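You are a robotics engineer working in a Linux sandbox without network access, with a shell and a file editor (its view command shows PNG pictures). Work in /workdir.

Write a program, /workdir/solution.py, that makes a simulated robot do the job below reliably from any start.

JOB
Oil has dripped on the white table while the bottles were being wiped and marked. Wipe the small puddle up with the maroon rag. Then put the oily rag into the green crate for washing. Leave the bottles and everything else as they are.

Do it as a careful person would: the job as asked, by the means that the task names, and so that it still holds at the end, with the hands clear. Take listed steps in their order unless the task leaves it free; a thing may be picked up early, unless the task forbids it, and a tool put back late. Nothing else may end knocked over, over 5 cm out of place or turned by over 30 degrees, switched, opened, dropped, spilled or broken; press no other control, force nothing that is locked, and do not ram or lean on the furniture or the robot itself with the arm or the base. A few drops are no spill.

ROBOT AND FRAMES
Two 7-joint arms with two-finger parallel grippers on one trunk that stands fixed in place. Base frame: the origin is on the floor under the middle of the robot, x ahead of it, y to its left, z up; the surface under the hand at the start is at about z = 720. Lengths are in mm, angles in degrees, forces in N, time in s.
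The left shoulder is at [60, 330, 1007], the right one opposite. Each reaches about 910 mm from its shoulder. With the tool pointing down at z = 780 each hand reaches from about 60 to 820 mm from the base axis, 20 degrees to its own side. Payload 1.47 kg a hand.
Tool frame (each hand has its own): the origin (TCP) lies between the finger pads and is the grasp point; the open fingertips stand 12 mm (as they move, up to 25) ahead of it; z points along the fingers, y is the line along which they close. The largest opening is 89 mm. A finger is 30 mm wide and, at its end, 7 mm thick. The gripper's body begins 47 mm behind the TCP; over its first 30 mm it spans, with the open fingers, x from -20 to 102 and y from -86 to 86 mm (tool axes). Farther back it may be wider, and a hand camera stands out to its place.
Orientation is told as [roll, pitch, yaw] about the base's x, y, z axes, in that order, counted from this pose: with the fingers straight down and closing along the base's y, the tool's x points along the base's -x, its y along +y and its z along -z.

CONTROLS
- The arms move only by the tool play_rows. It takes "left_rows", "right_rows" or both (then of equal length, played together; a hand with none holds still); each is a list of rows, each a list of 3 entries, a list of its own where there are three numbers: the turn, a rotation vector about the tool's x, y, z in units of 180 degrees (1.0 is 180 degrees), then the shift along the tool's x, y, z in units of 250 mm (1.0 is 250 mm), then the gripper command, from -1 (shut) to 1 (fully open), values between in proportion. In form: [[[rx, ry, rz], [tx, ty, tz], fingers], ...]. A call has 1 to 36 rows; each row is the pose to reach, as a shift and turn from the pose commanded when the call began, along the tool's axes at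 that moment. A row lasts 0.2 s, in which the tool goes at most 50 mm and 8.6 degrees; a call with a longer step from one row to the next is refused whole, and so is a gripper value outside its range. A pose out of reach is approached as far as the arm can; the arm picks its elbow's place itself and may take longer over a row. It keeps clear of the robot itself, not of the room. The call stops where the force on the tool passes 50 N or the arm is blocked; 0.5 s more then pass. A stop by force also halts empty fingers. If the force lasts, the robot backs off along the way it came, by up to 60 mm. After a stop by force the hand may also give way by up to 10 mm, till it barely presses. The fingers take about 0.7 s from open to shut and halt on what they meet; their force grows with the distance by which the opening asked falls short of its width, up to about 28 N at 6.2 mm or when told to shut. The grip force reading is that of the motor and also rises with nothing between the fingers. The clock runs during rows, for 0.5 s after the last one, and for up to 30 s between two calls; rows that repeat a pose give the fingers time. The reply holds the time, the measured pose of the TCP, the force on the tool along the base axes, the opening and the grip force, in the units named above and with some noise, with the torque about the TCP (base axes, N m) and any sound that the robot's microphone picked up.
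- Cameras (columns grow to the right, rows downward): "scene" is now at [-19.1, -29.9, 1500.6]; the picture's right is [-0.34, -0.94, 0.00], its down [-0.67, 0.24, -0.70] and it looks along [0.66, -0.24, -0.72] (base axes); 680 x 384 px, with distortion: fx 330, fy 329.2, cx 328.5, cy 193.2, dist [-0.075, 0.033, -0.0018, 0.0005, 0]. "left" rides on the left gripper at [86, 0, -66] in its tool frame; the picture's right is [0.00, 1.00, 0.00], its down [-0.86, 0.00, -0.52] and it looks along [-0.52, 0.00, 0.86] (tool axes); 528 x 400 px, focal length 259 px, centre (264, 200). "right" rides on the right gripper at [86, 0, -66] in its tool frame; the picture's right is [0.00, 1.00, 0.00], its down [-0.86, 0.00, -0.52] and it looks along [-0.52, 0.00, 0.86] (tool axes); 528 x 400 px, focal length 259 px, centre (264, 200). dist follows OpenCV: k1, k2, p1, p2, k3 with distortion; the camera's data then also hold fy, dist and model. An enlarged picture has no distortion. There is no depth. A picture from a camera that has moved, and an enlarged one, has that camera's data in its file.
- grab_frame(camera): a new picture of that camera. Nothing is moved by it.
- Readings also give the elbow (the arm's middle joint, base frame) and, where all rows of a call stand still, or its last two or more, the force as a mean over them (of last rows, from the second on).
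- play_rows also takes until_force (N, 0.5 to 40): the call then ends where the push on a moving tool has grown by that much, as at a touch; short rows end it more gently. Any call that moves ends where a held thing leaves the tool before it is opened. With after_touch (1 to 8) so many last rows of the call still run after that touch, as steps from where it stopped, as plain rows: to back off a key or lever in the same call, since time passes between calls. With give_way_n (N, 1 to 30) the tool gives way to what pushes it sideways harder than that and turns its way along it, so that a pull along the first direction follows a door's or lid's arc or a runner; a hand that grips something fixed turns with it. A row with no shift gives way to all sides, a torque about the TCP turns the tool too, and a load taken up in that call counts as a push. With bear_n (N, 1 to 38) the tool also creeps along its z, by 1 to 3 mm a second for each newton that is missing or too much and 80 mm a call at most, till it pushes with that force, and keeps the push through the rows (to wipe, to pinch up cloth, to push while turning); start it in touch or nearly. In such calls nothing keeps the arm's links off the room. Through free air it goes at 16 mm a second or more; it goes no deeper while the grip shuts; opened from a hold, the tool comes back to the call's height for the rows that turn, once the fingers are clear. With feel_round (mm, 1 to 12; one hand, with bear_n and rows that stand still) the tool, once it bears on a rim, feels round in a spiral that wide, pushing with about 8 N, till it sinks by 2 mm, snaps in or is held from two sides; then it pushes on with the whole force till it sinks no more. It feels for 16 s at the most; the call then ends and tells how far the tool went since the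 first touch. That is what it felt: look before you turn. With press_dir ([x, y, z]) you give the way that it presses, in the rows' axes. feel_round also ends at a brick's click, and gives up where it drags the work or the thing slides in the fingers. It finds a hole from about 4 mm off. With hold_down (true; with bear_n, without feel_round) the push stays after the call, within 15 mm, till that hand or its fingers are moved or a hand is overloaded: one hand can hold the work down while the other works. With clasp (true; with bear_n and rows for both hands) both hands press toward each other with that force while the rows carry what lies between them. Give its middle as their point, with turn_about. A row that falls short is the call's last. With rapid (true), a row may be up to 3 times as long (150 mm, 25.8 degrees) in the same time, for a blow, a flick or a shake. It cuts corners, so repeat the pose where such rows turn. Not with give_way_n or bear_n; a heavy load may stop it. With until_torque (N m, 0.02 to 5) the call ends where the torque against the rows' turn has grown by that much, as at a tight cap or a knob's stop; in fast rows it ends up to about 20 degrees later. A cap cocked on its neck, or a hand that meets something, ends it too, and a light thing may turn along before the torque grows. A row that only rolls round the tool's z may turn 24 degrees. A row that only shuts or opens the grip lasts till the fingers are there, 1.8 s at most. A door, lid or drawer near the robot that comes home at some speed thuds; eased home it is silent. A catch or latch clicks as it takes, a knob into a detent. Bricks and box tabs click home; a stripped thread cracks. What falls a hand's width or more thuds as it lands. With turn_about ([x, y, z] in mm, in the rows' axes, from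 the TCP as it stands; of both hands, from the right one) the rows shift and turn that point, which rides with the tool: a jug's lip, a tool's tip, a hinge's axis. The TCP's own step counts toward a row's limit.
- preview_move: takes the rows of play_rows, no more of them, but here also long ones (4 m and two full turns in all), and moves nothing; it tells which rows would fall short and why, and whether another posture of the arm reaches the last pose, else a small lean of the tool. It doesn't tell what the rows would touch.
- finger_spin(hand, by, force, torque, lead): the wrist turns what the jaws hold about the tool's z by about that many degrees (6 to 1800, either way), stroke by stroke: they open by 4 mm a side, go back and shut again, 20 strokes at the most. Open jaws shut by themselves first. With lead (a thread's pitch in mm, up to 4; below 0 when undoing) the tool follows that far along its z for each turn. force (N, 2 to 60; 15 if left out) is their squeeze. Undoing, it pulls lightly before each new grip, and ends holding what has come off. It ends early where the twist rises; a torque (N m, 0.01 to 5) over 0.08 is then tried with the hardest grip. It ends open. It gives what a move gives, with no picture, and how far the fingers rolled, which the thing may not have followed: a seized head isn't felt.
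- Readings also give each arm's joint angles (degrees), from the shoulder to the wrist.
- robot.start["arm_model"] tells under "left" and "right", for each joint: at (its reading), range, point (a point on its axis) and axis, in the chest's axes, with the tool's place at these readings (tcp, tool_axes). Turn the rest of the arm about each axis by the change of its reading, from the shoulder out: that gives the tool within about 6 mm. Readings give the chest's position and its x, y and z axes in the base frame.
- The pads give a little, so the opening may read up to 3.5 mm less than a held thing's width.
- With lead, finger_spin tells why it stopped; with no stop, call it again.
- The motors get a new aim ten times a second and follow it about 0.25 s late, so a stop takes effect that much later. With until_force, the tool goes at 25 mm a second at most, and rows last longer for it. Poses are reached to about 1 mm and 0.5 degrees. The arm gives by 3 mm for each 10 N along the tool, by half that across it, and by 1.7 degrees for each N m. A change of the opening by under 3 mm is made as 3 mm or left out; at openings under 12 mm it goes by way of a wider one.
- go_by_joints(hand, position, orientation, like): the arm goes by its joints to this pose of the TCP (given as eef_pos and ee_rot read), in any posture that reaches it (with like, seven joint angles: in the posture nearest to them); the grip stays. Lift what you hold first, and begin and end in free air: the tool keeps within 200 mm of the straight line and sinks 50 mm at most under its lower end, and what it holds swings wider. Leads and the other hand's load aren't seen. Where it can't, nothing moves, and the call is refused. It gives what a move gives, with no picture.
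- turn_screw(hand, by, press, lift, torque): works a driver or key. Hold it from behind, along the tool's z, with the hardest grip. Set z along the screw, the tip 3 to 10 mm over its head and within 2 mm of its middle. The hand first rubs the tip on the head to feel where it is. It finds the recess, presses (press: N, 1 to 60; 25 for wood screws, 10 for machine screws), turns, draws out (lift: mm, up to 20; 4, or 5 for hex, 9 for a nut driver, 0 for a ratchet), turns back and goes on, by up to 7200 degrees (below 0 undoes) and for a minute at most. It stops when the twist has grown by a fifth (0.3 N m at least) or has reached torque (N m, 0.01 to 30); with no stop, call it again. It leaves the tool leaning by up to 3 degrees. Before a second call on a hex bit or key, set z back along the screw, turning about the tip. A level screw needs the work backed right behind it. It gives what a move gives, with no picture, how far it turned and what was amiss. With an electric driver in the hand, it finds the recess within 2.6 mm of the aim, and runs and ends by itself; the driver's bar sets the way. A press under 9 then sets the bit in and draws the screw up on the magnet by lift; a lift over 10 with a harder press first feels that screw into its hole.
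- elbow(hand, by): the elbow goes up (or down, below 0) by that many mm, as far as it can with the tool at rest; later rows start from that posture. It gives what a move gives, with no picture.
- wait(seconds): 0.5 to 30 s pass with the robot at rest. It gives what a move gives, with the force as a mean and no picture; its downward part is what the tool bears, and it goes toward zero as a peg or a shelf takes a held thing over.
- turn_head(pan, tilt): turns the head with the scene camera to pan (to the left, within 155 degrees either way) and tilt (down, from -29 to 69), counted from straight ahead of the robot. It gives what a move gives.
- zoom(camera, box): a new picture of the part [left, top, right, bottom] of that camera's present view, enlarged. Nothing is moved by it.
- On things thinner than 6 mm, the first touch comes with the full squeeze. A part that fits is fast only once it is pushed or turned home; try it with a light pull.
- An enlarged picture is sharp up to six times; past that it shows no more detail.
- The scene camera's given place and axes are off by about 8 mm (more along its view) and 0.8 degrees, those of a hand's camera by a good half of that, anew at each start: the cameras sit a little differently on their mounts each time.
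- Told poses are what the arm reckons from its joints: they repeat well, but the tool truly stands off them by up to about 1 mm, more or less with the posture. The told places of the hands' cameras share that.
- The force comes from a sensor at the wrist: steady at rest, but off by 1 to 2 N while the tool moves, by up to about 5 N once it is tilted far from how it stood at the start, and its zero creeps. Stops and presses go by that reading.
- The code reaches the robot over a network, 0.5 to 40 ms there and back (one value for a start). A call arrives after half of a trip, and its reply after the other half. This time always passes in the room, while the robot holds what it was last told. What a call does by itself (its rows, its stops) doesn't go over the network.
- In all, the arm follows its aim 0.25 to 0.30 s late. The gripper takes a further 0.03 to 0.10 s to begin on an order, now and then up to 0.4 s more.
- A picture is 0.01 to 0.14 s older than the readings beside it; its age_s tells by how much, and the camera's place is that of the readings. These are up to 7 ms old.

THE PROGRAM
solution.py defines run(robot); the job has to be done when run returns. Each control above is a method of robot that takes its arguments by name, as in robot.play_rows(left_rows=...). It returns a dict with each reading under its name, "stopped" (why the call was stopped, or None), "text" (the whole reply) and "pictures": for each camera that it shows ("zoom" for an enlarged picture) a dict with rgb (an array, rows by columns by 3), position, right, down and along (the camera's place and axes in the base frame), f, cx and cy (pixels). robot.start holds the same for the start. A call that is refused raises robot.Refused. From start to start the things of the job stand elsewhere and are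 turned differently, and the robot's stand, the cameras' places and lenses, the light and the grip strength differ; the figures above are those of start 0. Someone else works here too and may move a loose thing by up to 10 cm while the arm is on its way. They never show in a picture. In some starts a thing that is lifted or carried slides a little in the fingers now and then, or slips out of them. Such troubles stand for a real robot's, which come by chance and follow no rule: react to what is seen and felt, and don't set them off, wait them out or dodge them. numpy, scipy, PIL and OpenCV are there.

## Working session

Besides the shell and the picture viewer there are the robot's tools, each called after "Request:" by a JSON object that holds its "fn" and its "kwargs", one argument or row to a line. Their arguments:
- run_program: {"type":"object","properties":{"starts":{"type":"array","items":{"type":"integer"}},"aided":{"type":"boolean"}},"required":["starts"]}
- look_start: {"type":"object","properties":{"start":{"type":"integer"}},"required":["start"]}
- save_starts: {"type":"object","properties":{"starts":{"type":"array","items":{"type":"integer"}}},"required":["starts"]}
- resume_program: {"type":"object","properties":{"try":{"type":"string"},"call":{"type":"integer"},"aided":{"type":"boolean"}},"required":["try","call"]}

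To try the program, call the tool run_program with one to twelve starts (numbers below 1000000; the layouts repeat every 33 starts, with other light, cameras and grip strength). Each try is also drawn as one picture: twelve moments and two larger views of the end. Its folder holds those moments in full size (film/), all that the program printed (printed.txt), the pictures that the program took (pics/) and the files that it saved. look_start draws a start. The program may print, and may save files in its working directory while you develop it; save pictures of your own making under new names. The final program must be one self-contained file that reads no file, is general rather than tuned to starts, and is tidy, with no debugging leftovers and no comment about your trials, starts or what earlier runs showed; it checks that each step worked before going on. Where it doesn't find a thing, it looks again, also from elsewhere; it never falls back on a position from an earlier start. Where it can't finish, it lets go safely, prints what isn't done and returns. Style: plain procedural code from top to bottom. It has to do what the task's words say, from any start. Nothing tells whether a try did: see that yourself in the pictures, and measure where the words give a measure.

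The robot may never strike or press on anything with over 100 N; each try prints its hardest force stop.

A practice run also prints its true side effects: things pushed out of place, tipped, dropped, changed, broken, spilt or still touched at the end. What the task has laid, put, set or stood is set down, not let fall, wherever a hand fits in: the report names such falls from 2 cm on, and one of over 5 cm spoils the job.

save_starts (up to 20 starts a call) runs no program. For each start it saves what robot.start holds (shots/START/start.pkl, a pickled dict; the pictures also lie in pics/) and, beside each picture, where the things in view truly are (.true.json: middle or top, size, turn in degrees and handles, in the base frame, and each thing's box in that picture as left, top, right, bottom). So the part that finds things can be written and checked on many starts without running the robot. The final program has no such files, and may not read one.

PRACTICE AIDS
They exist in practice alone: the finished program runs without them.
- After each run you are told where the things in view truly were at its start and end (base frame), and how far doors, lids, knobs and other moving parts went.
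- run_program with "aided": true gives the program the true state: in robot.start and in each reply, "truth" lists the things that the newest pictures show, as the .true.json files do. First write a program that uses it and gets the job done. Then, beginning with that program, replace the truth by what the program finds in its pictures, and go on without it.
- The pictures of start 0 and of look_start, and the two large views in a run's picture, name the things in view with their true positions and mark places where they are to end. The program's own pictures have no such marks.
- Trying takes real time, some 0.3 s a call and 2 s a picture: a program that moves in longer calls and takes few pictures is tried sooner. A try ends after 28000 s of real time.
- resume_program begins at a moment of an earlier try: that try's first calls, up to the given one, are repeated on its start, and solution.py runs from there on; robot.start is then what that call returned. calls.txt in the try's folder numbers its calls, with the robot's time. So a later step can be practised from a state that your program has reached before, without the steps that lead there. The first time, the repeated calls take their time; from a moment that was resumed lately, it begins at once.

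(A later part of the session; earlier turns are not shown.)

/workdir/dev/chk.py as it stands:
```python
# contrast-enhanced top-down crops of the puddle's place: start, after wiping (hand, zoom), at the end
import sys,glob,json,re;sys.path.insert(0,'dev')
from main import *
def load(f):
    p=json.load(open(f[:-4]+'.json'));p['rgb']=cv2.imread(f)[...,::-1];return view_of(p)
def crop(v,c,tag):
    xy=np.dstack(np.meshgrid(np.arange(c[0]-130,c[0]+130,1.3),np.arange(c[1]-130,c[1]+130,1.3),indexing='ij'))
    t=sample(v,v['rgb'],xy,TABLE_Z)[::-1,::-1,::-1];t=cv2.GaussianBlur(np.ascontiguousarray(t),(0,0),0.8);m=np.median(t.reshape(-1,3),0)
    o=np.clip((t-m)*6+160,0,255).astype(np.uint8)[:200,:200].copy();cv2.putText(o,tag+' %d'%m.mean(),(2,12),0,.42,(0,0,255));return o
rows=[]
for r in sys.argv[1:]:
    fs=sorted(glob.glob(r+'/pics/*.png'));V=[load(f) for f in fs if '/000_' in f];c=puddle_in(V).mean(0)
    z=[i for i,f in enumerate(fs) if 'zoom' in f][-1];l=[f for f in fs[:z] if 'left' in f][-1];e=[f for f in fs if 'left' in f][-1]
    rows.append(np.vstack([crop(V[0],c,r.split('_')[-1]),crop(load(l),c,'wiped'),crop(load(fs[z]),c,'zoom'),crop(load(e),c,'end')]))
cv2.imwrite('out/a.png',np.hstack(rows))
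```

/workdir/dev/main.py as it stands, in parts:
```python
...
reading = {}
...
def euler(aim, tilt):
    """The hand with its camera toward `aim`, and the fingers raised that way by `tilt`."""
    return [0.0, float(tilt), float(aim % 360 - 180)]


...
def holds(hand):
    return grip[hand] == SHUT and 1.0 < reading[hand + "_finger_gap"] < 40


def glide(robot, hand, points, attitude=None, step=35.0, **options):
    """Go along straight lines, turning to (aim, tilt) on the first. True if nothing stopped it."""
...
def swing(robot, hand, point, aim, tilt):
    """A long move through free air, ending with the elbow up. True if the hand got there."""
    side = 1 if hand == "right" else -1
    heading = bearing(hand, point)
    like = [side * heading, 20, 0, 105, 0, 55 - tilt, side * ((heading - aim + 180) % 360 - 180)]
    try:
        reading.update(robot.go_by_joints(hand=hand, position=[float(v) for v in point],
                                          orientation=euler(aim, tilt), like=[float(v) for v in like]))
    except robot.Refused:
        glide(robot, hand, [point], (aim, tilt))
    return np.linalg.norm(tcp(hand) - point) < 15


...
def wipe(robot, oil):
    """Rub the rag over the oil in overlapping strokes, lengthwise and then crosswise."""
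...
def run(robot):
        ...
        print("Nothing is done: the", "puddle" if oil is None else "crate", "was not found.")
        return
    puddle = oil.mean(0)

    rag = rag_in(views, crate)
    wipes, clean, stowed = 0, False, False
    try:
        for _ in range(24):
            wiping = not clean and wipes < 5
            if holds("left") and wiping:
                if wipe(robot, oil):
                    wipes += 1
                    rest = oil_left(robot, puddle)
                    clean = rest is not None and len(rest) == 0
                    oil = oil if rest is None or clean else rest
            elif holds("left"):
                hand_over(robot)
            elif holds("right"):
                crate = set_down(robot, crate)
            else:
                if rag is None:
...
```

View /workdir/out/a.png

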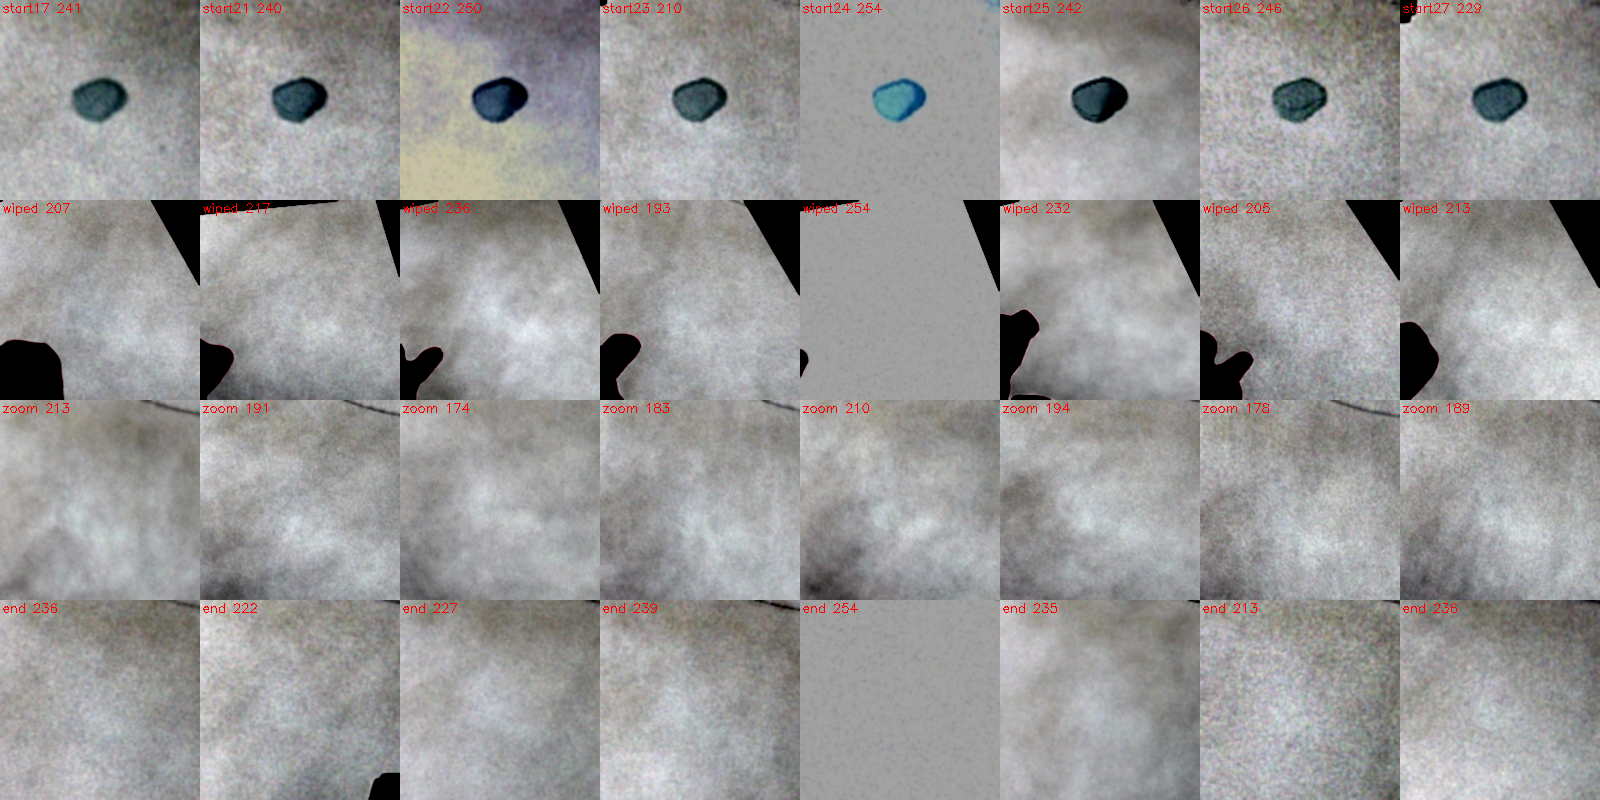

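```bash
cd /workdir && for s in 24; do echo == $s; cat runs/010_start$s/printed.txt; cut -c1-170 runs/010_start$s/log.txt | tail -n 24; done; for s in 22 23 27; do echo == $s;  grep -A22 DROP runs/010_start$s/log.txt | cut -c1-150; done
```

```text
== 24
test incrate
REFUSED go_by_joints ['set_down', 'swing'] it found no way there; nothing moved
The oil is wiped up and the rag lies in the crate.
9 18.6 pick_up/pick_up/glide l [772. 101. 940.] [  0.  30. 162.] F [0. 1. 1.] g 4.0 q [17. 37.  1. 81. -0. 32.  0.] ez 1207  
10 22.0 wipe/wipe/glide l [534. 196. 790.] [ -0.   0. 170.] F [0. 0. 0.] g 4.0 q [ 16.  20.  -0. 123.   0.  37.   6.] ez 1264  
11 24.6 wipe/wipe/touch_down/glide l [535. 196. 751.] [ -0.   0. 170.] F [-0.  0.  3.] g 4.0 q [ 16.  25.  -0. 123.   0.  31.   6.] ez 1249 stopped in row 4 TOUCH th 
12 32.2 wipe/wipe/glide l [651. 276. 750.] [ -0.   0. 170.] F [-2.  0.  6.] g 4.0 q [ 6. 40. -1. 97.  1. 42. -5.] ez 1197  
13 40.0 wipe/wipe/glide l [629. 266. 750.] [ -0.   0. 170.] F [-0.  2.  5.] g 4.0 q [  7.  37.  -1. 104.   0.  39.  -3.] ez 1211  
14 41.6 wipe/wipe/glide l [627. 172. 750.] [  0.   0. 170.] F [-0.  2.  6.] g 4.0 q [15. 39.  1. 99. -0. 41.  6.] ez 1200  
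16 46.6 g/oil_left/glide l [484. 404. 948.] [  -0.   20. -170.] F [-0.  0. -0.] g 4.0 q [ 13. -20. -23. 146. -14.  34.  10.] ez 1298  
    oil_left (0, '')
20 49.0 hand_over/hand_over/swing l [ 520.  220. 1150.] [  -0.    0. -130.] F [-0.  0. -0.] g 4.0 q [19.  1. -6. 85. -0. 93. 64.] ez 1298  
21 53.9 hand_over/hand_over/swing r [ 437.  120. 1074.] [ 88.  90. -42.] F [0. 0. 0.] g 88.8 q [115.  67. -92. 138. -12. -72.  73.] ez 1123  
22 55.9 hand_over/hand_over/glide r [ 513.  213. 1076.] [ 72.  90. -58.] F [0. 0. 0.] g 88.8 q [100.  69. -84. 111. -10. -59.  75.] ez 1108  
23 61.5 hand_over/hand_over/set_grip r [ 513.  213. 1075.] [ 77.  90. -53.] F [0. 0. 0.] g 4.3 q [100.  69. -84. 111. -10. -59.  75.] ez 1107  
24 62.9 hand_over/hand_over/set_grip l [ 520.  220. 1150.] [  -0.    0. -130.] F [-0.  0. -0.] g 58.1 q [19.  1. -6. 85. -0. 93. 64.] ez 1299  
25 64.9 hand_over/hand_over/glide l [ 520.  350. 1205.] [   0.    0. -130.] F [0. 1. 0.] g 58.1 q [ 10.   3. -13.  73.   1. 103.  47.] ez 1296  
26 71.5 set_down/swing/glide r [ 519. -155. 1099.] [  -0.   -0. -159.] F [ 0.  0. -0.] g 4.3 q [-52.  28.  94.  90. -28.  92.  20.] ez 1267  
*** DROP right
27 72.9 set_down/_drop r [ 519. -155. 1099.] [  -0.   -0. -159.] F [ 0. -0.  0.] g 71.0 q [-52.  28.  94.  90. -28.  92.  20.] ez 1267  
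29 76.2 set_down/_drop/set_grip r [ 519. -155. 1099.] [  -0.   -0. -159.] F [ 0. -0.  0.] g 0.0 q [-52.  28.  94.  90. -28.  92.  20.] ez 1267  
30 78.1 find_rag/look_round/go_to_lookout/swing l [ 519.  300. 1100.] [ -0.  30. 180.] F [0. 0. 1.] g 58.1 q [  6. -26.  -1. 131.  -4.  44.   7.] ez 1294  
31 79.3 find_rag/look_round/go_to_lookout/set_grip l [ 520.  300. 1100.] [ -0.  30. 180.] F [0. 0. 0.] g 88.8 q [  6. -26.  -1. 131.  -4.  44.   7.] ez 1294  
32 82.0 find_rag/look_round/go_to_lookout/swing r [ 500. -300. 1120.] [   0.   30. -180.] F [0. 0. 0.] g 0.0 q [  5. -30.  -0. 131.  -3.  49.   6.] ez 1288  
33 83.3 find_rag/look_round/go_to_lookout/set_grip r [ 500. -300. 1120.] [   0.   30. -180.] F [ 0. -0.  0.] g 88.8 q [  5. -30.   0. 131.  -3.  49.   6.] ez 1288  
    crate_in [ 512. -236.   -7.]
    rag_in ('crate', array([ 519., -135.]))
== 22
*** DROP right
28 72.1 set_down/_drop r [ 529.  -30. 1100.] [  -0.    0. -147.] F [-0.  0.  0.] g 70.9 q [33. 18. -1. 73.  0. 90. -0.] ez 1271  
30 74.4 set_down/_drop/set_grip r [ 529.  -30. 1100.] [  -0.    0. -147.] F [ 0.  0. -0.] g 0.0 q [33. 18. -1. 73.  0. 90. -0.] ez 1271  
31 76.3 find_rag/look_round/go_to_lookout/swing l [ 519.  300. 1100.] [ -0.  30. 180.] F [ 0. -1. -0.] g 57.6 q [  5. -26.  -1. 131.  -4.  44.   7.] e
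32 77.5 find_rag/look_round/go_to_lookout/set_grip l [ 520.  300. 1100.] [ -0.  30. 180.] F [ 0. -1. -0.] g 88.4 q [  5. -26.  -1. 131.  -4.  44.   7.
33 79.5 find_rag/look_round/go_to_lookout/swing r [ 500. -301. 1120.] [   0.   30. -180.] F [-0.  0.  0.] g 0.0 q [  5. -30.  -0. 131.  -4.  48.   6.]
34 80.9 find_rag/look_round/go_to_lookout/set_grip r [ 500. -300. 1120.] [   0.   30. -180.] F [-0.  0.  0.] g 88.8 q [  5. -30.  -0. 131.  -4.  48.  
    crate_in [ 527. -238.   -5.]
    rag_in ('table', array([549.,   8.]))
    plan_grasp ('left', array([549.,   8.]), -33, 30)
39 84.5 pick_up/pick_up/swing l [ 486.   50. 1000.] [ -0.  30. 147.] F [ 0. -2. -0.] g 88.4 q [ 32. -11.   1. 136.   0.  26.  -0.] ez 1305  
    crate_in [ 526. -238.  176.]
    rag_in ('table', array([547.,   4.]))
    plan_grasp ('left', array([533.,  18.]), -33, 30)
43 87.8 pick_up/pick_up/glide l [532.  17. 790.] [ -0.  30. 147.] F [-0. -2. -0.] g 88.4 q [ 34.  25.  -1. 132.  -4.  -7.   4.] ez 1249  
    rag_in ('table', array([550.,   1.]))
45 90.8 pick_up/pick_up/touch_down/glide l [533.  16. 742.] [  0.  30. 147.] F [-0. -2.  2.] g 88.8 q [ 34.  34.  -1. 130.  -4. -14.   4.] ez 1221 sto
46 93.6 pick_up/pick_up/set_grip l [533.  10. 751.] [  1.  31. 147.] F [-2. -6. 13.] g 6.8 q [ 33.  32.   0. 130.  -4. -13.   4.] ez 1226  
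47 96.0 pick_up/pick_up/glide l [496.  45. 940.] [  0.  30. 147.] F [ 0. -2. -1.] g 6.8 q [ 24.  -4.   9. 138.   3.  15.  -3.] ez 1303  
48 98.5 hand_over/hand_over/swing l [ 520.  220. 1151.] [   0.    0. -130.] F [-0. -0. -0.] g 6.4 q [12.  2.  2. 85. -0. 94. 64.] ez 1299  
49 101.9 hand_over/hand_over/swing r [ 436.  120. 1075.] [-93.  90. 136.] F [-0.  0. -0.] g 88.8 q [115.  67. -92. 138. -12. -72.  73.] ez 1125  
50 103.8 hand_over/hand_over/glide r [ 513.  213. 1074.] [-86.  90. 145.] F [-0.  0.  0.] g 88.8 q [ 99.  69. -84. 111. -10. -59.  75.] ez 1108  
51 109.4 hand_over/hand_over/set_grip r [ 513.  213. 1074.] [-94.  90. 137.] F [-0.  0. -0.] g 2.9 q [ 99.  69. -84. 111. -10. -59.  75.] ez 1108  
== 23
*** DROP left
23 56.7 hand_over/_drop l [ 520.  220. 1150.] [  -0.    0. -130.] F [ 1. -0.  0.] g 70.7 q [20.  2. -6. 85.  0. 94. 63.] ez 1299  
25 59.0 hand_over/_drop/set_grip l [ 520.  220. 1150.] [  -0.    0. -130.] F [ 1. -0.  0.] g 0.0 q [20.  2. -6. 85.  0. 94. 63.] ez 1299  
26 61.1 find_rag/look_round/go_to_lookout/swing l [ 520.  300. 1100.] [   0.   30. -180.] F [ 1. -0.  0.] g 0.0 q [  5. -25.  -1. 131.  -4.  45.   7.]
27 62.4 find_rag/look_round/go_to_lookout/set_grip l [ 520.  300. 1100.] [   0.   30. -180.] F [ 1. -0. -0.] g 88.8 q [  5. -25.  -1. 131.  -4.  45.  
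28 66.0 find_rag/look_round/go_to_lookout/swing r [ 500. -300. 1120.] [   0.   30. -180.] F [ 0.  0. -0.] g 88.8 q [  5. -30.  -0. 131.  -4.  49.   7.
    crate_in [ 516. -391.   48.]
    rag_in ('table', array([512., 194.]))
    plan_grasp ('left', array([512., 194.]), -16, 30)
33 68.7 pick_up/pick_up/swing l [ 440.  215. 1000.] [ -0.  30. 163.] F [ 0. -0. -0.] g 88.8 q [ 15. -36.   2. 155.   1.  30.  -1.] ez 1274  
    crate_in [ 516. -393.   48.]
    rag_in ('table', array([506., 185.]))
    plan_grasp ('left', array([506., 185.]), -18, 30)
37 71.4 pick_up/pick_up/glide l [505. 184. 790.] [  0.  30. 162.] F [ 0. -0. -0.] g 88.8 q [ 10.  14.  11. 152.  12. -16. -11.] ez 1279  
    rag_in ('table', array([518., 187.]))
39 74.5 pick_up/pick_up/touch_down/glide l [505. 184. 740.] [  0.  30. 162.] F [0. 0. 1.] g 88.8 q [ 10.  25.  10. 150.  10. -25. -11.] ez 1250 stoppe
40 77.2 pick_up/pick_up/set_grip l [510. 181. 751.] [  0.  31. 162.] F [ 0. -2. 17.] g 4.5 q [ 10.  24.  11. 150.  10. -24. -11.] ez 1254  
41 79.6 pick_up/pick_up/glide l [462. 201. 940.] [  0.  30. 162.] F [ 1. -0. -0.] g 4.5 q [  3. -24.  18. 156.  20.  18. -15.] ez 1294  
42 82.1 hand_over/hand_over/swing l [ 520.  220. 1150.] [  -0.    0. -130.] F [ 0. -0. -0.] g 4.0 q [ 6.  2.  8. 85. -0. 94. 64.] ez 1298  
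43 85.8 hand_over/hand_over/swing r [ 436.  120. 1075.] [  30.   90. -100.] F [-1.  1. -0.] g 88.8 q [115.  66. -92. 138. -12. -72.  73.] ez 1124  
44 87.8 hand_over/hand_over/glide r [ 514.  212. 1075.] [ -22.   90. -152.] F [-1.  1. -0.] g 88.8 q [100.  69. -84. 111. -10. -59.  76.] ez 1105  
45 93.3 hand_over/hand_over/set_grip r [ 514.  212. 1075.] [ -18.   90. -148.] F [-1.  1. -0.] g 4.5 q [100.  69. -84. 111. -10. -59.  76.] ez 1105  
46 94.5 hand_over/hand_over/set_grip l [ 520.  220. 1150.] [   0.   -0. -130.] F [ 0. -0.  0.] g 57.6 q [ 6.  2.  7. 85. -0. 94. 64.] ez 1299  
== 27
*** DROP left
13 28.3 wipe/_drop l [616. 277. 749.] [  0.   0. 174.] F [ 0. -0.  0.] g 70.8 q [  8.  35.  -2. 107.   2.  38.  -2.] ez 1217  
15 31.8 wipe/_drop/set_grip l [616. 277. 749.] [  0.   0. 174.] F [-0. -0.  1.] g 4.5 q [  8.  35.  -2. 107.   2.  38.  -2.] ez 1217  
16 34.8 wipe/wipe/glide l [536. 257. 788.] [ -0.   0. 176.] F [ 0. -0.  0.] g 4.5 q [ 10.  19.  -2. 126.   1.  36.   5.] ez 1267  
17 37.2 wipe/wipe/touch_down/glide l [536. 257. 750.] [ -0.   0. 176.] F [ 0. -0.  2.] g 4.5 q [ 10.  24.  -1. 126.   1.  30.   4.] ez 1254 stopped in
18 45.0 wipe/wipe/glide l [594. 339. 749.] [  0.   0. 177.] F [-2.  0.  5.] g 4.5 q [  1.  31.  -2. 113.   2.  35.  -6.] ez 1230  
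19 46.2 wipe/wipe/glide l [654. 339. 749.] [ -0.   0. 177.] F [-2.  0.  6.] g 4.5 q [ 1. 40. -2. 97.  1. 42. -5.] ez 1195  
20 53.9 wipe/wipe/glide l [630. 347. 749.] [ -0.   0. 176.] F [-0.  2.  6.] g 4.5 q [  0.  36.  -2. 104.   1.  39.  -6.] ez 1211  
21 55.7 wipe/wipe/glide l [629. 233. 749.] [ -0.   0. 177.] F [0. 3. 7.] g 4.5 q [ 11.  38.  -1. 102.   0.  40.   6.] ez 1206  
23 60.9 g/oil_left/glide l [486. 465. 947.] [  -0.   20. -162.] F [ 0. -1. -0.] g 3.9 q [  9. -17. -26. 143. -14.  34.  11.] ez 1300  
    oil_left (0, '')
27 63.2 hand_over/hand_over/swing l [ 520.  220. 1150.] [   0.    0. -130.] F [0. 0. 0.] g 3.9 q [20.  1. -6. 85.  0. 94. 63.] ez 1299  
28 68.3 hand_over/hand_over/swing r [ 437.  120. 1075.] [  -5.   90. -135.] F [ 0.  1. -2.] g 88.8 q [115.  67. -92. 138. -12. -72.  73.] ez 1125  
29 70.2 hand_over/hand_over/glide r [ 514.  212. 1076.] [156.  90.  26.] F [ 0.  1. -2.] g 88.8 q [100.  70. -84. 111. -10. -59.  76.] ez 1105  
30 72.2 hand_over/hand_over/set_grip r [ 514.  212. 1075.] [149.  90.  18.] F [ 0.  0. -2.] g 4.5 q [100.  70. -84. 111. -10. -59.  76.] ez 1105  
31 73.3 hand_over/hand_over/set_grip l [ 520.  220. 1149.] [   0.    0. -130.] F [ 1. -0.  0.] g 57.1 q [20.  1. -6. 85.  0. 93. 63.] ez 1298  
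32 75.3 hand_over/hand_over/glide l [ 519.  350. 1206.] [   0.    0. -130.] F [ 0. -0.  0.] g 57.1 q [ 10.   3. -13.  73.   1. 104.  47.] ez 1296  
34 80.8 set_down/set_down/swing r [ 562. -380. 1141.] [  0.   0. 132.] F [-0.  0. -0.] g 4.5 q [-5.  7. -1. 79. -0. 93. 43.] ez 1291  
    crate_in [ 585. -393.   42.]
37 82.9 set_down/set_down/glide r [ 567. -373.  969.] [ -0.  -0. 132.] F [-0. -0. -0.] g 4.5 q [ -4.   8.  -1. 107.   0.  65.  43.] ez 1290  
    crate_in [ 580. -394.   41.]
40 92.3 set_down/set_down/touch_down/glide r [ 567. -373.  763.] [ -0.  -0. 132.] F [0. 0. 1.] g 4.5 q [ -4.  26.  -1. 119.   1.  35.  42.] ez 1248 st
41 93.1 set_down/set_down/glide r [ 567. -373.  768.] [  0.  -0. 132.] F [-0.  0. -0.] g 4.5 q [ -4.  25.  -1. 119.   1.  36.  42.] ez 1249  
```

View /workdir/runs/010_start24/film.png

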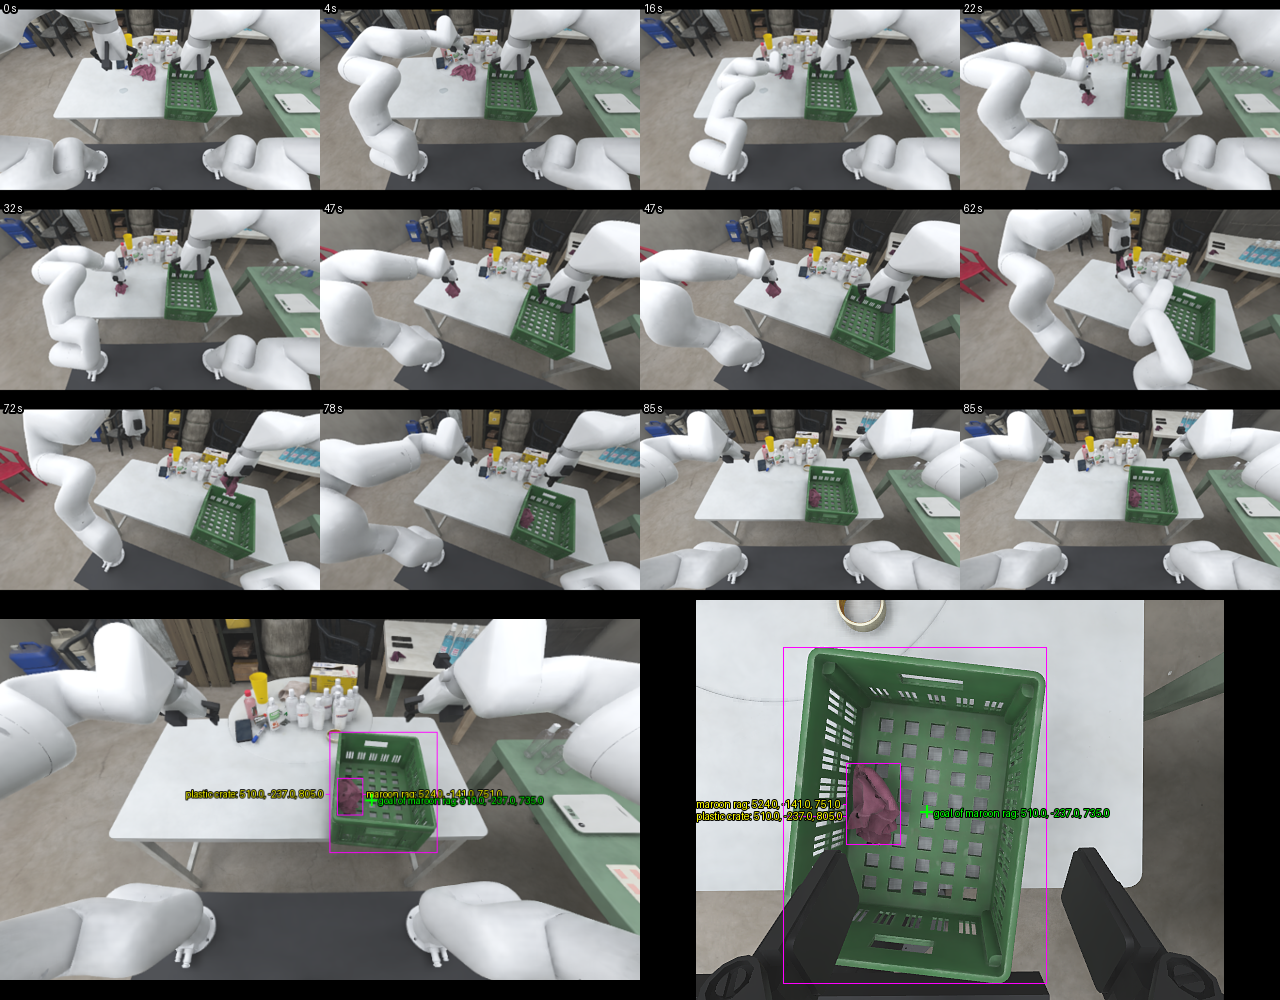

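```bash
cd /workdir && python - <<'E'
s=open('dev/main.py').read()
old='''    try:
        reading.update(robot.go_by_joints(hand=hand, position=[float(v) for v in point],
                                          orientation=euler(aim, tilt), like=[float(v) for v in like]))
    except robot.Refused:
        glide(robot, hand, [point], (aim, tilt))
    return'''
new='''    for _ in range(2):
        try:
            reading.update(robot.go_by_joints(hand=hand, position=[float(v) for v in point],
                                              orientation=euler(aim, tilt), like=[float(v) for v in like]))
            break
        except robot.Refused:
            if not glide(robot, hand, [point], (aim, tilt)):
                break
    return'''
assert old in s; s=s.replace(old,new)
old='''            wiping = not clean and wipes < 5
            if holds("left") and wiping:
                if wipe(robot, oil):
                    wipes += 1
'''
new='''            wiping = not clean and wipes < 7
            if holds("left") and wiping:
                wipes += 1
                if wipe(robot, oil):
'''
assert old in s; s=s.replace(old,new)
open('dev/main.py','w').write(s)
E
cat dev/main.py dev/wrap.py > solution.py && python -c "import solution"
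```

```text
(no output)
```

Request:
{"fn": "run_program", "kwargs": {
  "starts": [18,19,20,28,29,30,31,32,501,777,4242,90017]
}}

```text
start 18: the program ran to its end; ended at 92 s after 47 calls; force stops 0; side effects: none; picture: runs/011_start18/film.png
truly, at the start (base frame, mm): maroon rag middle [767.0, 29.0, 731.0], its own corners [[727.0, 168.0, 721.0], [651.0, -57.0, 727.0], [826.0, -68.0, 724.0], [861.0, 80.0, 725.0]], 63% lying open; plastic crate middle [482.0, -494.0, 805.0], turned -84.0 degrees
truly, at the end (base frame, mm): maroon rag middle [483.0, -514.0, 749.0], its own corners [[445.0, -477.0, 733.0], [450.0, -513.0, 750.0], [455.0, -556.0, 750.0], [425.0, -526.0, 735.0]], 18% lying open; plastic crate middle [482.0, -494.0, 805.0], turned -84.0 degrees
truly, parts that move: near sanitiser bottle press disc turns from 0 (shut) to 22 (open) degrees: 14 at the start, 14 to 14 on the way, 14 at the end; first oil bottle press disc turns from 0 (shut) to 22 (open) degrees: 0 at the start, 0 to 0 on the way, 0 at the end; second oil bottle press disc turns from 0 (shut) to 22 (open) degrees: 0 at the start, 0 to 0 on the way, 0 at the end; fourth oil bottle press disc turns from 0 (shut) to 22 (open) degrees: 0 at the start, 0 to 0 on the way, 0 at the end; third oil bottle press disc turns from 0 (shut) to 22 (open) degrees: 0 at the start, 0 to 0 on the way, 0 at the end
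The oil is wiped up and the rag lies in the crate.

start 19: the program ran to its end; ended at 93 s after 47 calls; force stops 0; side effects: none; picture: runs/011_start19/film.png
truly, at the start (base frame, mm): maroon rag middle [767.0, 29.0, 731.0], its own corners [[727.0, 168.0, 721.0], [651.0, -57.0, 727.0], [826.0, -68.0, 724.0], [861.0, 80.0, 725.0]], 63% lying open; plastic crate middle [477.0, -305.0, 805.0], turned 177.0 degrees
truly, at the end (base frame, mm): maroon rag middle [494.0, -285.0, 751.0], its own corners [[456.0, -286.0, 758.0], [471.0, -270.0, 735.0], [421.0, -310.0, 733.0], [430.0, -319.0, 737.0]], 17% lying open; plastic crate middle [477.0, -305.0, 805.0], turned 177.0 degrees
truly, parts that move: near sanitiser bottle press disc turns from 0 (shut) to 22 (open) degrees: 14 at the start, 14 to 14 on the way, 14 at the end; first oil bottle press disc turns from 0 (shut) to 22 (open) degrees: 0 at the start, 0 to 0 on the way, 0 at the end; second oil bottle press disc turns from 0 (shut) to 22 (open) degrees: 0 at the start, 0 to 0 on the way, 0 at the end; fourth oil bottle press disc turns from 0 (shut) to 22 (open) degrees: 0 at the start, 0 to 0 on the way, 0 at the end; third oil bottle press disc turns from 0 (shut) to 22 (open) degrees: 0 at the start, 0 to 0 on the way, 0 at the end
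The oil is wiped up and the rag lies in the crate.

start 20: the program ran to its end; ended at 93 s after 47 calls; force stops 0; side effects: none; picture: runs/011_start20/film.png
truly, at the start (base frame, mm): maroon rag middle [767.0, 29.0, 731.0], its own corners [[727.0, 168.0, 721.0], [651.0, -57.0, 727.0], [826.0, -68.0, 724.0], [861.0, 80.0, 725.0]], 63% lying open; plastic crate middle [545.0, -290.0, 805.0], turned -2.0 degrees
truly, at the end (base frame, mm): maroon rag middle [544.0, -270.0, 747.0], its own corners [[507.0, -234.0, 733.0], [505.0, -285.0, 755.0], [498.0, -309.0, 734.0], [492.0, -302.0, 738.0]], 21% lying open; plastic crate middle [545.0, -290.0, 805.0], turned -2.0 degrees
truly, parts that move: near sanitiser bottle press disc turns from 0 (shut) to 22 (open) degrees: 14 at the start, 14 to 14 on the way, 14 at the end; first oil bottle press disc turns from 0 (shut) to 22 (open) degrees: 0 at the start, 0 to 0 on the way, 0 at the end; second oil bottle press disc turns from 0 (shut) to 22 (open) degrees: 0 at the start, 0 to 0 on the way, 0 at the end; fourth oil bottle press disc turns from 0 (shut) to 22 (open) degrees: 0 at the start, 0 to 0 on the way, 0 at the end; third oil bottle press disc turns from 0 (shut) to 22 (open) degrees: 0 at the start, 0 to 0 on the way, 0 at the end; far sanitiser bottle press disc turns from 0 (shut) to 22 (open) degrees: 0 at the start, 0 to 0 on the way, 0 at the end
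The oil is wiped up and the rag lies in the crate.

start 28: the program ran to its end; ended at 91 s after 46 calls; force stops 0; side effects: none; picture: runs/011_start28/film.png
truly, at the start (base frame, mm): maroon rag middle [717.0, 129.0, 731.0], its own corners [[677.0, 268.0, 721.0], [601.0, 43.0, 727.0], [776.0, 32.0, 724.0], [811.0, 180.0, 725.0]], 63% lying open; plastic crate middle [485.0, -283.0, 805.0], turned -90.0 degrees
truly, at the end (base frame, mm): maroon rag middle [468.0, -310.0, 744.0], its own corners [[433.0, -326.0, 744.0], [434.0, -306.0, 740.0], [398.0, -288.0, 734.0], [386.0, -305.0, 742.0]], 20% lying open; plastic crate middle [485.0, -283.0, 805.0], turned -90.0 degrees; near sanitiser bottle press disc middle [861.0, 222.0, 882.0], turned to 14.0 degrees (shut 0.0, open 22.0); white cap middle [862.0, 221.0, 868.0], turned -52.0 degrees; blue marker cap middle [770.0, 310.0, 731.0], turned -109.0 degrees
truly, parts that move: near sanitiser bottle press disc turns from 0 (shut) to 22 (open) degrees: 14 at the start, 14 to 14 on the way, 14 at the end; first oil bottle press disc turns from 0 (shut) to 22 (open) degrees: 0 at the start, 0 to 0 on the way, 0 at the end; second oil bottle press disc turns from 0 (shut) to 22 (open) degrees: 0 at the start, 0 to 0 on the way, 0 at the end; fourth oil bottle press disc turns from 0 (shut) to 22 (open) degrees: 0 at the start, 0 to 0 on the way, 0 at the end; third oil bottle press disc turns from 0 (shut) to 22 (open) degrees: 0 at the start, 0 to 0 on the way, 0 at the end
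The oil is wiped up and the rag lies in the crate.

start 29: the program ran to its end; ended at 92 s after 47 calls; force stops 0; side effects: none; picture: runs/011_start29/film.png
truly, at the start (base frame, mm): maroon rag middle [767.0, 129.0, 731.0], its own corners [[727.0, 268.0, 721.0], [651.0, 43.0, 727.0], [826.0, 32.0, 724.0], [861.0, 180.0, 725.0]], 63% lying open; plastic crate middle [530.0, -251.0, 805.0], turned 167.0 degrees
truly, at the end (base frame, mm): maroon rag middle [515.0, -258.0, 747.0], its own corners [[455.0, -251.0, 740.0], [466.0, -296.0, 740.0], [472.0, -295.0, 737.0], [492.0, -207.0, 733.0]], 20% lying open; plastic crate middle [530.0, -251.0, 805.0], turned 167.0 degrees
truly, parts that move: near sanitiser bottle press disc turns from 0 (shut) to 22 (open) degrees: 14 at the start, 14 to 14 on the way, 14 at the end; first oil bottle press disc turns from 0 (shut) to 22 (open) degrees: 0 at the start, 0 to 0 on the way, 0 at the end; second oil bottle press disc turns from 0 (shut) to 22 (open) degrees: 0 at the start, 0 to 0 on the way, 0 at the end; fourth oil bottle press disc turns from 0 (shut) to 22 (open) degrees: 0 at the start, 0 to 0 on the way, 0 at the end; third oil bottle press disc turns from 0 (shut) to 22 (open) degrees: 0 at the start, 0 to 0 on the way, 0 at the end
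The oil is wiped up and the rag lies in the crate.

start 30: the program ran to its end; ended at 96 s after 47 calls; force stops 0; side effects: none; picture: runs/011_start30/film.png
truly, at the start (base frame, mm): maroon rag middle [767.0, 129.0, 731.0], its own corners [[727.0, 268.0, 721.0], [651.0, 43.0, 727.0], [826.0, 32.0, 724.0], [861.0, 180.0, 725.0]], 63% lying open; plastic crate middle [619.0, -396.0, 805.0], turned -49.0 degrees
truly, at the end (base frame, mm): maroon rag middle [622.0, -396.0, 749.0], its own corners [[605.0, -332.0, 749.0], [572.0, -404.0, 748.0], [559.0, -373.0, 734.0], [624.0, -351.0, 733.0]], 18% lying open; plastic crate middle [619.0, -396.0, 805.0], turned -49.0 degrees
truly, parts that move: near sanitiser bottle press disc turns from 0 (shut) to 22 (open) degrees: 14 at the start, 14 to 14 on the way, 14 at the end; first oil bottle press disc turns from 0 (shut) to 22 (open) degrees: 0 at the start, 0 to 0 on the way, 0 at the end; second oil bottle press disc turns from 0 (shut) to 22 (open) degrees: 0 at the start, 0 to 0 on the way, 0 at the end; fourth oil bottle press disc turns from 0 (shut) to 22 (open) degrees: 0 at the start, 0 to 0 on the way, 0 at the end; third oil bottle press disc turns from 0 (shut) to 22 (open) degrees: 0 at the start, 0 to 0 on the way, 0 at the end
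The oil is wiped up and the rag lies in the crate.

start 31: the program ran to its end; ended at 94 s after 47 calls; force stops 0; side effects: none; picture: runs/011_start31/film.png
truly, at the start (base frame, mm): maroon rag middle [767.0, 79.0, 731.0], its own corners [[727.0, 218.0, 721.0], [651.0, -7.0, 727.0], [826.0, -18.0, 724.0], [861.0, 130.0, 725.0]], 63% lying open; plastic crate middle [572.0, -458.0, 805.0], turned -175.0 degrees
truly, at the end (base frame, mm): maroon rag middle [555.0, -462.0, 750.0], its own corners [[483.0, -448.0, 744.0], [518.0, -470.0, 752.0], [527.0, -497.0, 733.0], [515.0, -447.0, 733.0]], 19% lying open; plastic crate middle [572.0, -458.0, 805.0], turned -175.0 degrees
truly, parts that move: near sanitiser bottle press disc turns from 0 (shut) to 22 (open) degrees: 14 at the start, 14 to 14 on the way, 14 at the end; first oil bottle press disc turns from 0 (shut) to 22 (open) degrees: 0 at the start, 0 to 0 on the way, 0 at the end; second oil bottle press disc turns from 0 (shut) to 22 (open) degrees: 0 at the start, 0 to 0 on the way, 0 at the end; fourth oil bottle press disc turns from 0 (shut) to 22 (open) degrees: 0 at the start, 0 to 0 on the way, 0 at the end; third oil bottle press disc turns from 0 (shut) to 22 (open) degrees: 0 at the start, 0 to 0 on the way, 0 at the end
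The oil is wiped up and the rag lies in the crate.

start 32: the program ran to its end; ended at 96 s after 47 calls; force stops 0; side effects: none; picture: runs/011_start32/film.png
truly, at the start (base frame, mm): maroon rag middle [817.0, 129.0, 731.0], its own corners [[777.0, 268.0, 721.0], [701.0, 43.0, 727.0], [876.0, 32.0, 724.0], [911.0, 180.0, 725.0]], 63% lying open; plastic crate middle [557.0, -395.0, 805.0], turned -7.0 degrees
truly, at the end (base frame, mm): maroon rag middle [576.0, -409.0, 751.0], its own corners [[528.0, -389.0, 752.0], [540.0, -432.0, 754.0], [548.0, -464.0, 738.0], [517.0, -379.0, 733.0]], 17% lying open; plastic crate middle [557.0, -395.0, 805.0], turned -7.0 degrees
truly, parts that move: near sanitiser bottle press disc turns from 0 (shut) to 22 (open) degrees: 14 at the start, 14 to 14 on the way, 14 at the end; first oil bottle press disc turns from 0 (shut) to 22 (open) degrees: 0 at the start, 0 to 0 on the way, 0 at the end; second oil bottle press disc turns from 0 (shut) to 22 (open) degrees: 0 at the start, 0 to 0 on the way, 0 at the end; fourth oil bottle press disc turns from 0 (shut) to 22 (open) degrees: 0 at the start, 0 to 0 on the way, 0 at the end; third oil bottle press disc turns from 0 (shut) to 22 (open) degrees: 0 at the start, 0 to 0 on the way, 0 at the end
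The oil is wiped up and the rag lies in the crate.

start 501: the program ran to its end; ended at 94 s after 47 calls; force stops 0; side effects: none; picture: runs/011_start501/film.png
truly, at the start (base frame, mm): maroon rag middle [767.0, 29.0, 731.0], its own corners [[727.0, 168.0, 721.0], [651.0, -57.0, 727.0], [826.0, -68.0, 724.0], [861.0, 80.0, 725.0]], 63% lying open; plastic crate middle [578.0, -370.0, 805.0], turned 83.0 degrees
truly, at the end (base frame, mm): maroon rag middle [544.0, -394.0, 748.0], its own corners [[524.0, -395.0, 760.0], [515.0, -411.0, 734.0], [462.0, -349.0, 742.0], [467.0, -377.0, 740.0]], 19% lying open; plastic crate middle [578.0, -370.0, 805.0], turned 83.0 degrees
truly, parts that move: near sanitiser bottle press disc turns from 0 (shut) to 22 (open) degrees: 14 at the start, 14 to 14 on the way, 14 at the end; first oil bottle press disc turns from 0 (shut) to 22 (open) degrees: 0 at the start, 0 to 0 on the way, 0 at the end; second oil bottle press disc turns from 0 (shut) to 22 (open) degrees: 0 at the start, 0 to 0 on the way, 0 at the end; fourth oil bottle press disc turns from 0 (shut) to 22 (open) degrees: 0 at the start, 0 to 0 on the way, 0 at the end; third oil bottle press disc turns from 0 (shut) to 22 (open) degrees: 0 at the start, 0 to 0 on the way, 0 at the end
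The oil is wiped up and the rag lies in the crate.

start 777: the program ran to its end; ended at 93 s after 47 calls; force stops 0; side effects: none; picture: runs/011_start777/film.png
truly, at the start (base frame, mm): maroon rag middle [767.0, 29.0, 731.0], its own corners [[727.0, 168.0, 721.0], [651.0, -57.0, 727.0], [826.0, -68.0, 724.0], [861.0, 80.0, 725.0]], 63% lying open; plastic crate middle [482.0, -494.0, 805.0], turned -84.0 degrees
truly, at the end (base frame, mm): maroon rag middle [472.0, -495.0, 747.0], its own corners [[412.0, -460.0, 733.0], [444.0, -460.0, 756.0], [411.0, -514.0, 734.0], [425.0, -504.0, 735.0]], 19% lying open; plastic crate middle [482.0, -494.0, 805.0], turned -84.0 degrees
truly, parts that move: near sanitiser bottle press disc turns from 0 (shut) to 22 (open) degrees: 14 at the start, 14 to 14 on the way, 14 at the end; first oil bottle press disc turns from 0 (shut) to 22 (open) degrees: 0 at the start, 0 to 0 on the way, 0 at the end; second oil bottle press disc turns from 0 (shut) to 22 (open) degrees: 0 at the start, 0 to 0 on the way, 0 at the end; fourth oil bottle press disc turns from 0 (shut) to 22 (open) degrees: 0 at the start, 0 to 0 on the way, 0 at the end; third oil bottle press disc turns from 0 (shut) to 22 (open) degrees: 0 at the start, 0 to 0 on the way, 0 at the end
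The oil is wiped up and the rag lies in the crate.

start 4242: the program ran to its end; ended at 97 s after 47 calls; force stops 0; side effects: none; picture: runs/011_start4242/film.png
truly, at the start (base frame, mm): maroon rag middle [767.0, 29.0, 731.0], its own corners [[727.0, 168.0, 721.0], [651.0, -57.0, 727.0], [826.0, -68.0, 724.0], [861.0, 80.0, 725.0]], 63% lying open; plastic crate middle [482.0, -494.0, 805.0], turned -84.0 degrees
truly, at the end (base frame, mm): maroon rag middle [482.0, -492.0, 754.0], its own corners [[436.0, -487.0, 737.0], [446.0, -462.0, 768.0], [442.0, -543.0, 737.0], [419.0, -493.0, 735.0]], 15% lying open; plastic crate middle [482.0, -494.0, 805.0], turned -84.0 degrees
truly, parts that move: near sanitiser bottle press disc turns from 0 (shut) to 22 (open) degrees: 14 at the start, 14 to 14 on the way, 14 at the end; first oil bottle press disc turns from 0 (shut) to 22 (open) degrees: 0 at the start, 0 to 0 on the way, 0 at the end; second oil bottle press disc turns from 0 (shut) to 22 (open) degrees: 0 at the start, 0 to 0 on the way, 0 at the end; fourth oil bottle press disc turns from 0 (shut) to 22 (open) degrees: 0 at the start, 0 to 0 on the way, 0 at the end; third oil bottle press disc turns from 0 (shut) to 22 (open) degrees: 0 at the start, 0 to 0 on the way, 0 at the end
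The oil is wiped up and the rag lies in the crate.

start 90017: the program ran to its end; ended at 92 s after 46 calls; force stops 0; side effects: none; picture: runs/011_start90017/film.png
truly, at the start (base frame, mm): maroon rag middle [717.0, 129.0, 731.0], its own corners [[677.0, 268.0, 721.0], [601.0, 43.0, 727.0], [776.0, 32.0, 724.0], [811.0, 180.0, 725.0]], 63% lying open; plastic crate middle [424.0, -417.0, 805.0], turned -19.0 degrees
truly, at the end (base frame, mm): maroon rag middle [424.0, -429.0, 754.0], its own corners [[385.0, -424.0, 762.0], [390.0, -417.0, 768.0], [355.0, -413.0, 733.0], [356.0, -399.0, 734.0]], 16% lying open; plastic crate middle [424.0, -417.0, 805.0], turned -19.0 degrees; near sanitiser bottle press disc middle [861.0, 222.0, 882.0], turned to 14.0 degrees (shut 0.0, open 22.0); white cap middle [862.0, 221.0, 868.0], turned -52.0 degrees; blue marker cap middle [770.0, 310.0, 731.0], turned -109.0 degrees
truly, parts that move: near sanitiser bottle press disc turns from 0 (shut) to 22 (open) degrees: 14 at the start, 14 to 14 on the way, 14 at the end; first oil bottle press disc turns from 0 (shut) to 22 (open) degrees: 0 at the start, 0 to 0 on the way, 0 at the end; second oil bottle press disc turns from 0 (shut) to 22 (open) degrees: 0 at the start, 0 to 0 on the way, 0 at the end; fourth oil bottle press disc turns from 0 (shut) to 22 (open) degrees: 0 at the start, 0 to 0 on the way, 0 at the end; third oil bottle press disc turns from 0 (shut) to 22 (open) degrees: 0 at the start, 0 to 0 on the way, 0 at the end
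The oil is wiped up and the rag lies in the crate.
```

```bash
cd /workdir && for d in runs/011_*; do echo $d $(grep -o "rag_in.*" $d/log.txt | sed 's/rag_in//;s/array//;s/[(),]//g' | tr '\n' ' ') '| gaps' $(grep -o " g [0-9.]*" $d/log.txt | awk '$2<40{print $2}' | uniq | tr '\n' ' '); done; ls shots/28 shots/28/pics; python - <<'E'
import json,glob
for f in glob.glob('shots/28/pics/*.true.json'):
    d=json.load(open(f)); print(f, str(d)[:900])
E
python dev/chk.py runs/011_start{18,19,20,28,29,30,31,32}; cp out/a.png out/b.png; python dev/chk.py runs/011_start{501,777,4242,90017}; python - <<'E'
import cv2,numpy as np
a=np.hstack([cv2.imread('out/b.png'),cv2.imread('out/a.png')]);cv2.imwrite('out/a.png',cv2.resize(a,None,fx=.65,fy=.65,interpolation=cv2.INTER_AREA))
E
```

```text
runs/011_start18 'table' [748. 35.] 'table' [759. 28.] 'table' [773. 23.] 'crate' [ 482. -531.] | gaps 3.7
runs/011_start19 'table' [748. 25.] 'table' [763. 29.] 'table' [773. 25.] 'crate' [ 495. -275.] | gaps 4.5 3.5
runs/011_start20 'table' [747. 28.] 'table' [764. 32.] 'table' [771. 29.] 'crate' [ 546. -258.] | gaps 4.4
runs/011_start28 'table' [712. 123.] 'table' [716. 130.] 'table' [726. 126.] 'crate' [ 461. -312.] | gaps 3.2 4.3
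runs/011_start29 'table' [745. 129.] 'table' [762. 129.] 'table' [772. 124.] 'crate' [ 516. -267.] | gaps 3.6
runs/011_start30 'table' [762. 127.] 'table' [761. 131.] 'table' [771. 130.] 'crate' [ 630. -400.] | gaps 4.0
runs/011_start31 'table' [756. 76.] 'table' [762. 81.] 'table' [772. 79.] 'crate' [ 560. -461.] | gaps 4.5 3.8 3.5
runs/011_start32 'table' [813. 126.] 'table' [804. 131.] 'table' [815. 128.] 'crate' [ 566. -412.] | gaps 4.8 4.5 4.8 4.5 3.6
runs/011_start4242 'table' [753. 31.] 'table' [760. 28.] 'table' [767. 23.] 'crate' [ 482. -495.] | gaps 4.0 3.6 4.0 3.6
runs/011_start501 'table' [759. 28.] 'table' [759. 34.] 'table' [770. 31.] 'crate' [ 543. -396.] | gaps 3.9
runs/011_start777 'table' [755. 26.] 'table' [757. 33.] 'table' [767. 28.] 'crate' [ 476. -500.] | gaps 4.4 3.9
runs/011_start90017 'table' [693. 119.] 'table' [718. 131.] 'table' [728. 128.] 'crate' [ 417. -430.] | gaps 3.2 4.4
shots/28:
pics
start.pkl

shots/28/pics:
000_left.json
000_left.png
000_left.true.json
000_right.json
000_right.png
000_right.true.json
000_scene.json
000_scene.png
000_scene.true.json
shots/28/pics/000_scene.true.json {'time_s': 0.0, 'things': [{'name': 'maroon rag', 'centre': [717.0, 129.0, 731.0], 'corners': [[808.0, 184.0, 725.0], [677.0, 268.0, 721.0], [601.0, 43.0, 727.0], [780.0, 35.0, 723.0]], 'top_z': 761.0, 'own_corners': [[677.0, 268.0, 721.0], [601.0, 43.0, 727.0], [776.0, 32.0, 724.0], [811.0, 180.0, 725.0]], 'lies_open': 0.63, 'box': [180, 185, 257, 241]}, {'name': 'plastic crate', 'centre': [485.0, -283.0, 805.0], 'size': [400.0, 300.0, 170.0], 'yaw': -90.0, 'tilt': 0, 'foot_top_z': [720.0, 890.0], 'handles': [[486.0, -88.0, 875.0], [484.0, -478.0, 875.0]], 'box': [291, 156, 476, 301]}]}
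shots/28/pics/000_right.true.json {'time_s': 0.0, 'things': [{'name': 'maroon rag', 'centre': [717.0, 129.0, 731.0], 'corners': [[808.0, 184.0, 725.0], [677.0, 268.0, 721.0], [601.0, 43.0, 727.0], [780.0, 35.0, 723.0]], 'top_z': 761.0, 'own_corners': [[677.0, 268.0, 721.0], [601.0, 43.0, 727.0], [776.0, 32.0, 724.0], [811.0, 180.0, 725.0]], 'lies_open': 0.63, 'box': [322, 202, 420, 272]}, {'name': 'plastic crate', 'centre': [485.0, -283.0, 805.0], 'size': [400.0, 300.0, 170.0], 'yaw': -90.0, 'tilt': 0, 'foot_top_z': [720.0, 890.0], 'handles': [[486.0, -88.0, 875.0], [484.0, -478.0, 875.0]], 'box': [0, 81, 295, 265]}]}
shots/28/pics/000_left.true.json {'time_s': 0.0, 'things': [{'name': 'maroon rag', 'centre': [717.0, 129.0, 731.0], 'corners': [[808.0, 184.0, 725.0], [677.0, 268.0, 721.0], [601.0, 43.0, 727.0], [780.0, 35.0, 723.0]], 'top_z': 761.0, 'own_corners': [[677.0, 268.0, 721.0], [601.0, 43.0, 727.0], [776.0, 32.0, 724.0], [811.0, 180.0, 725.0]], 'lies_open': 0.63, 'box': [195, 205, 284, 270]}, {'name': 'plastic crate', 'centre': [485.0, -283.0, 805.0], 'size': [400.0, 300.0, 170.0], 'yaw': -90.0, 'tilt': 0, 'foot_top_z': [720.0, 890.0], 'handles': [[486.0, -88.0, 875.0], [484.0, -478.0, 875.0]], 'box': [0, 95, 147, 264]}]}
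```

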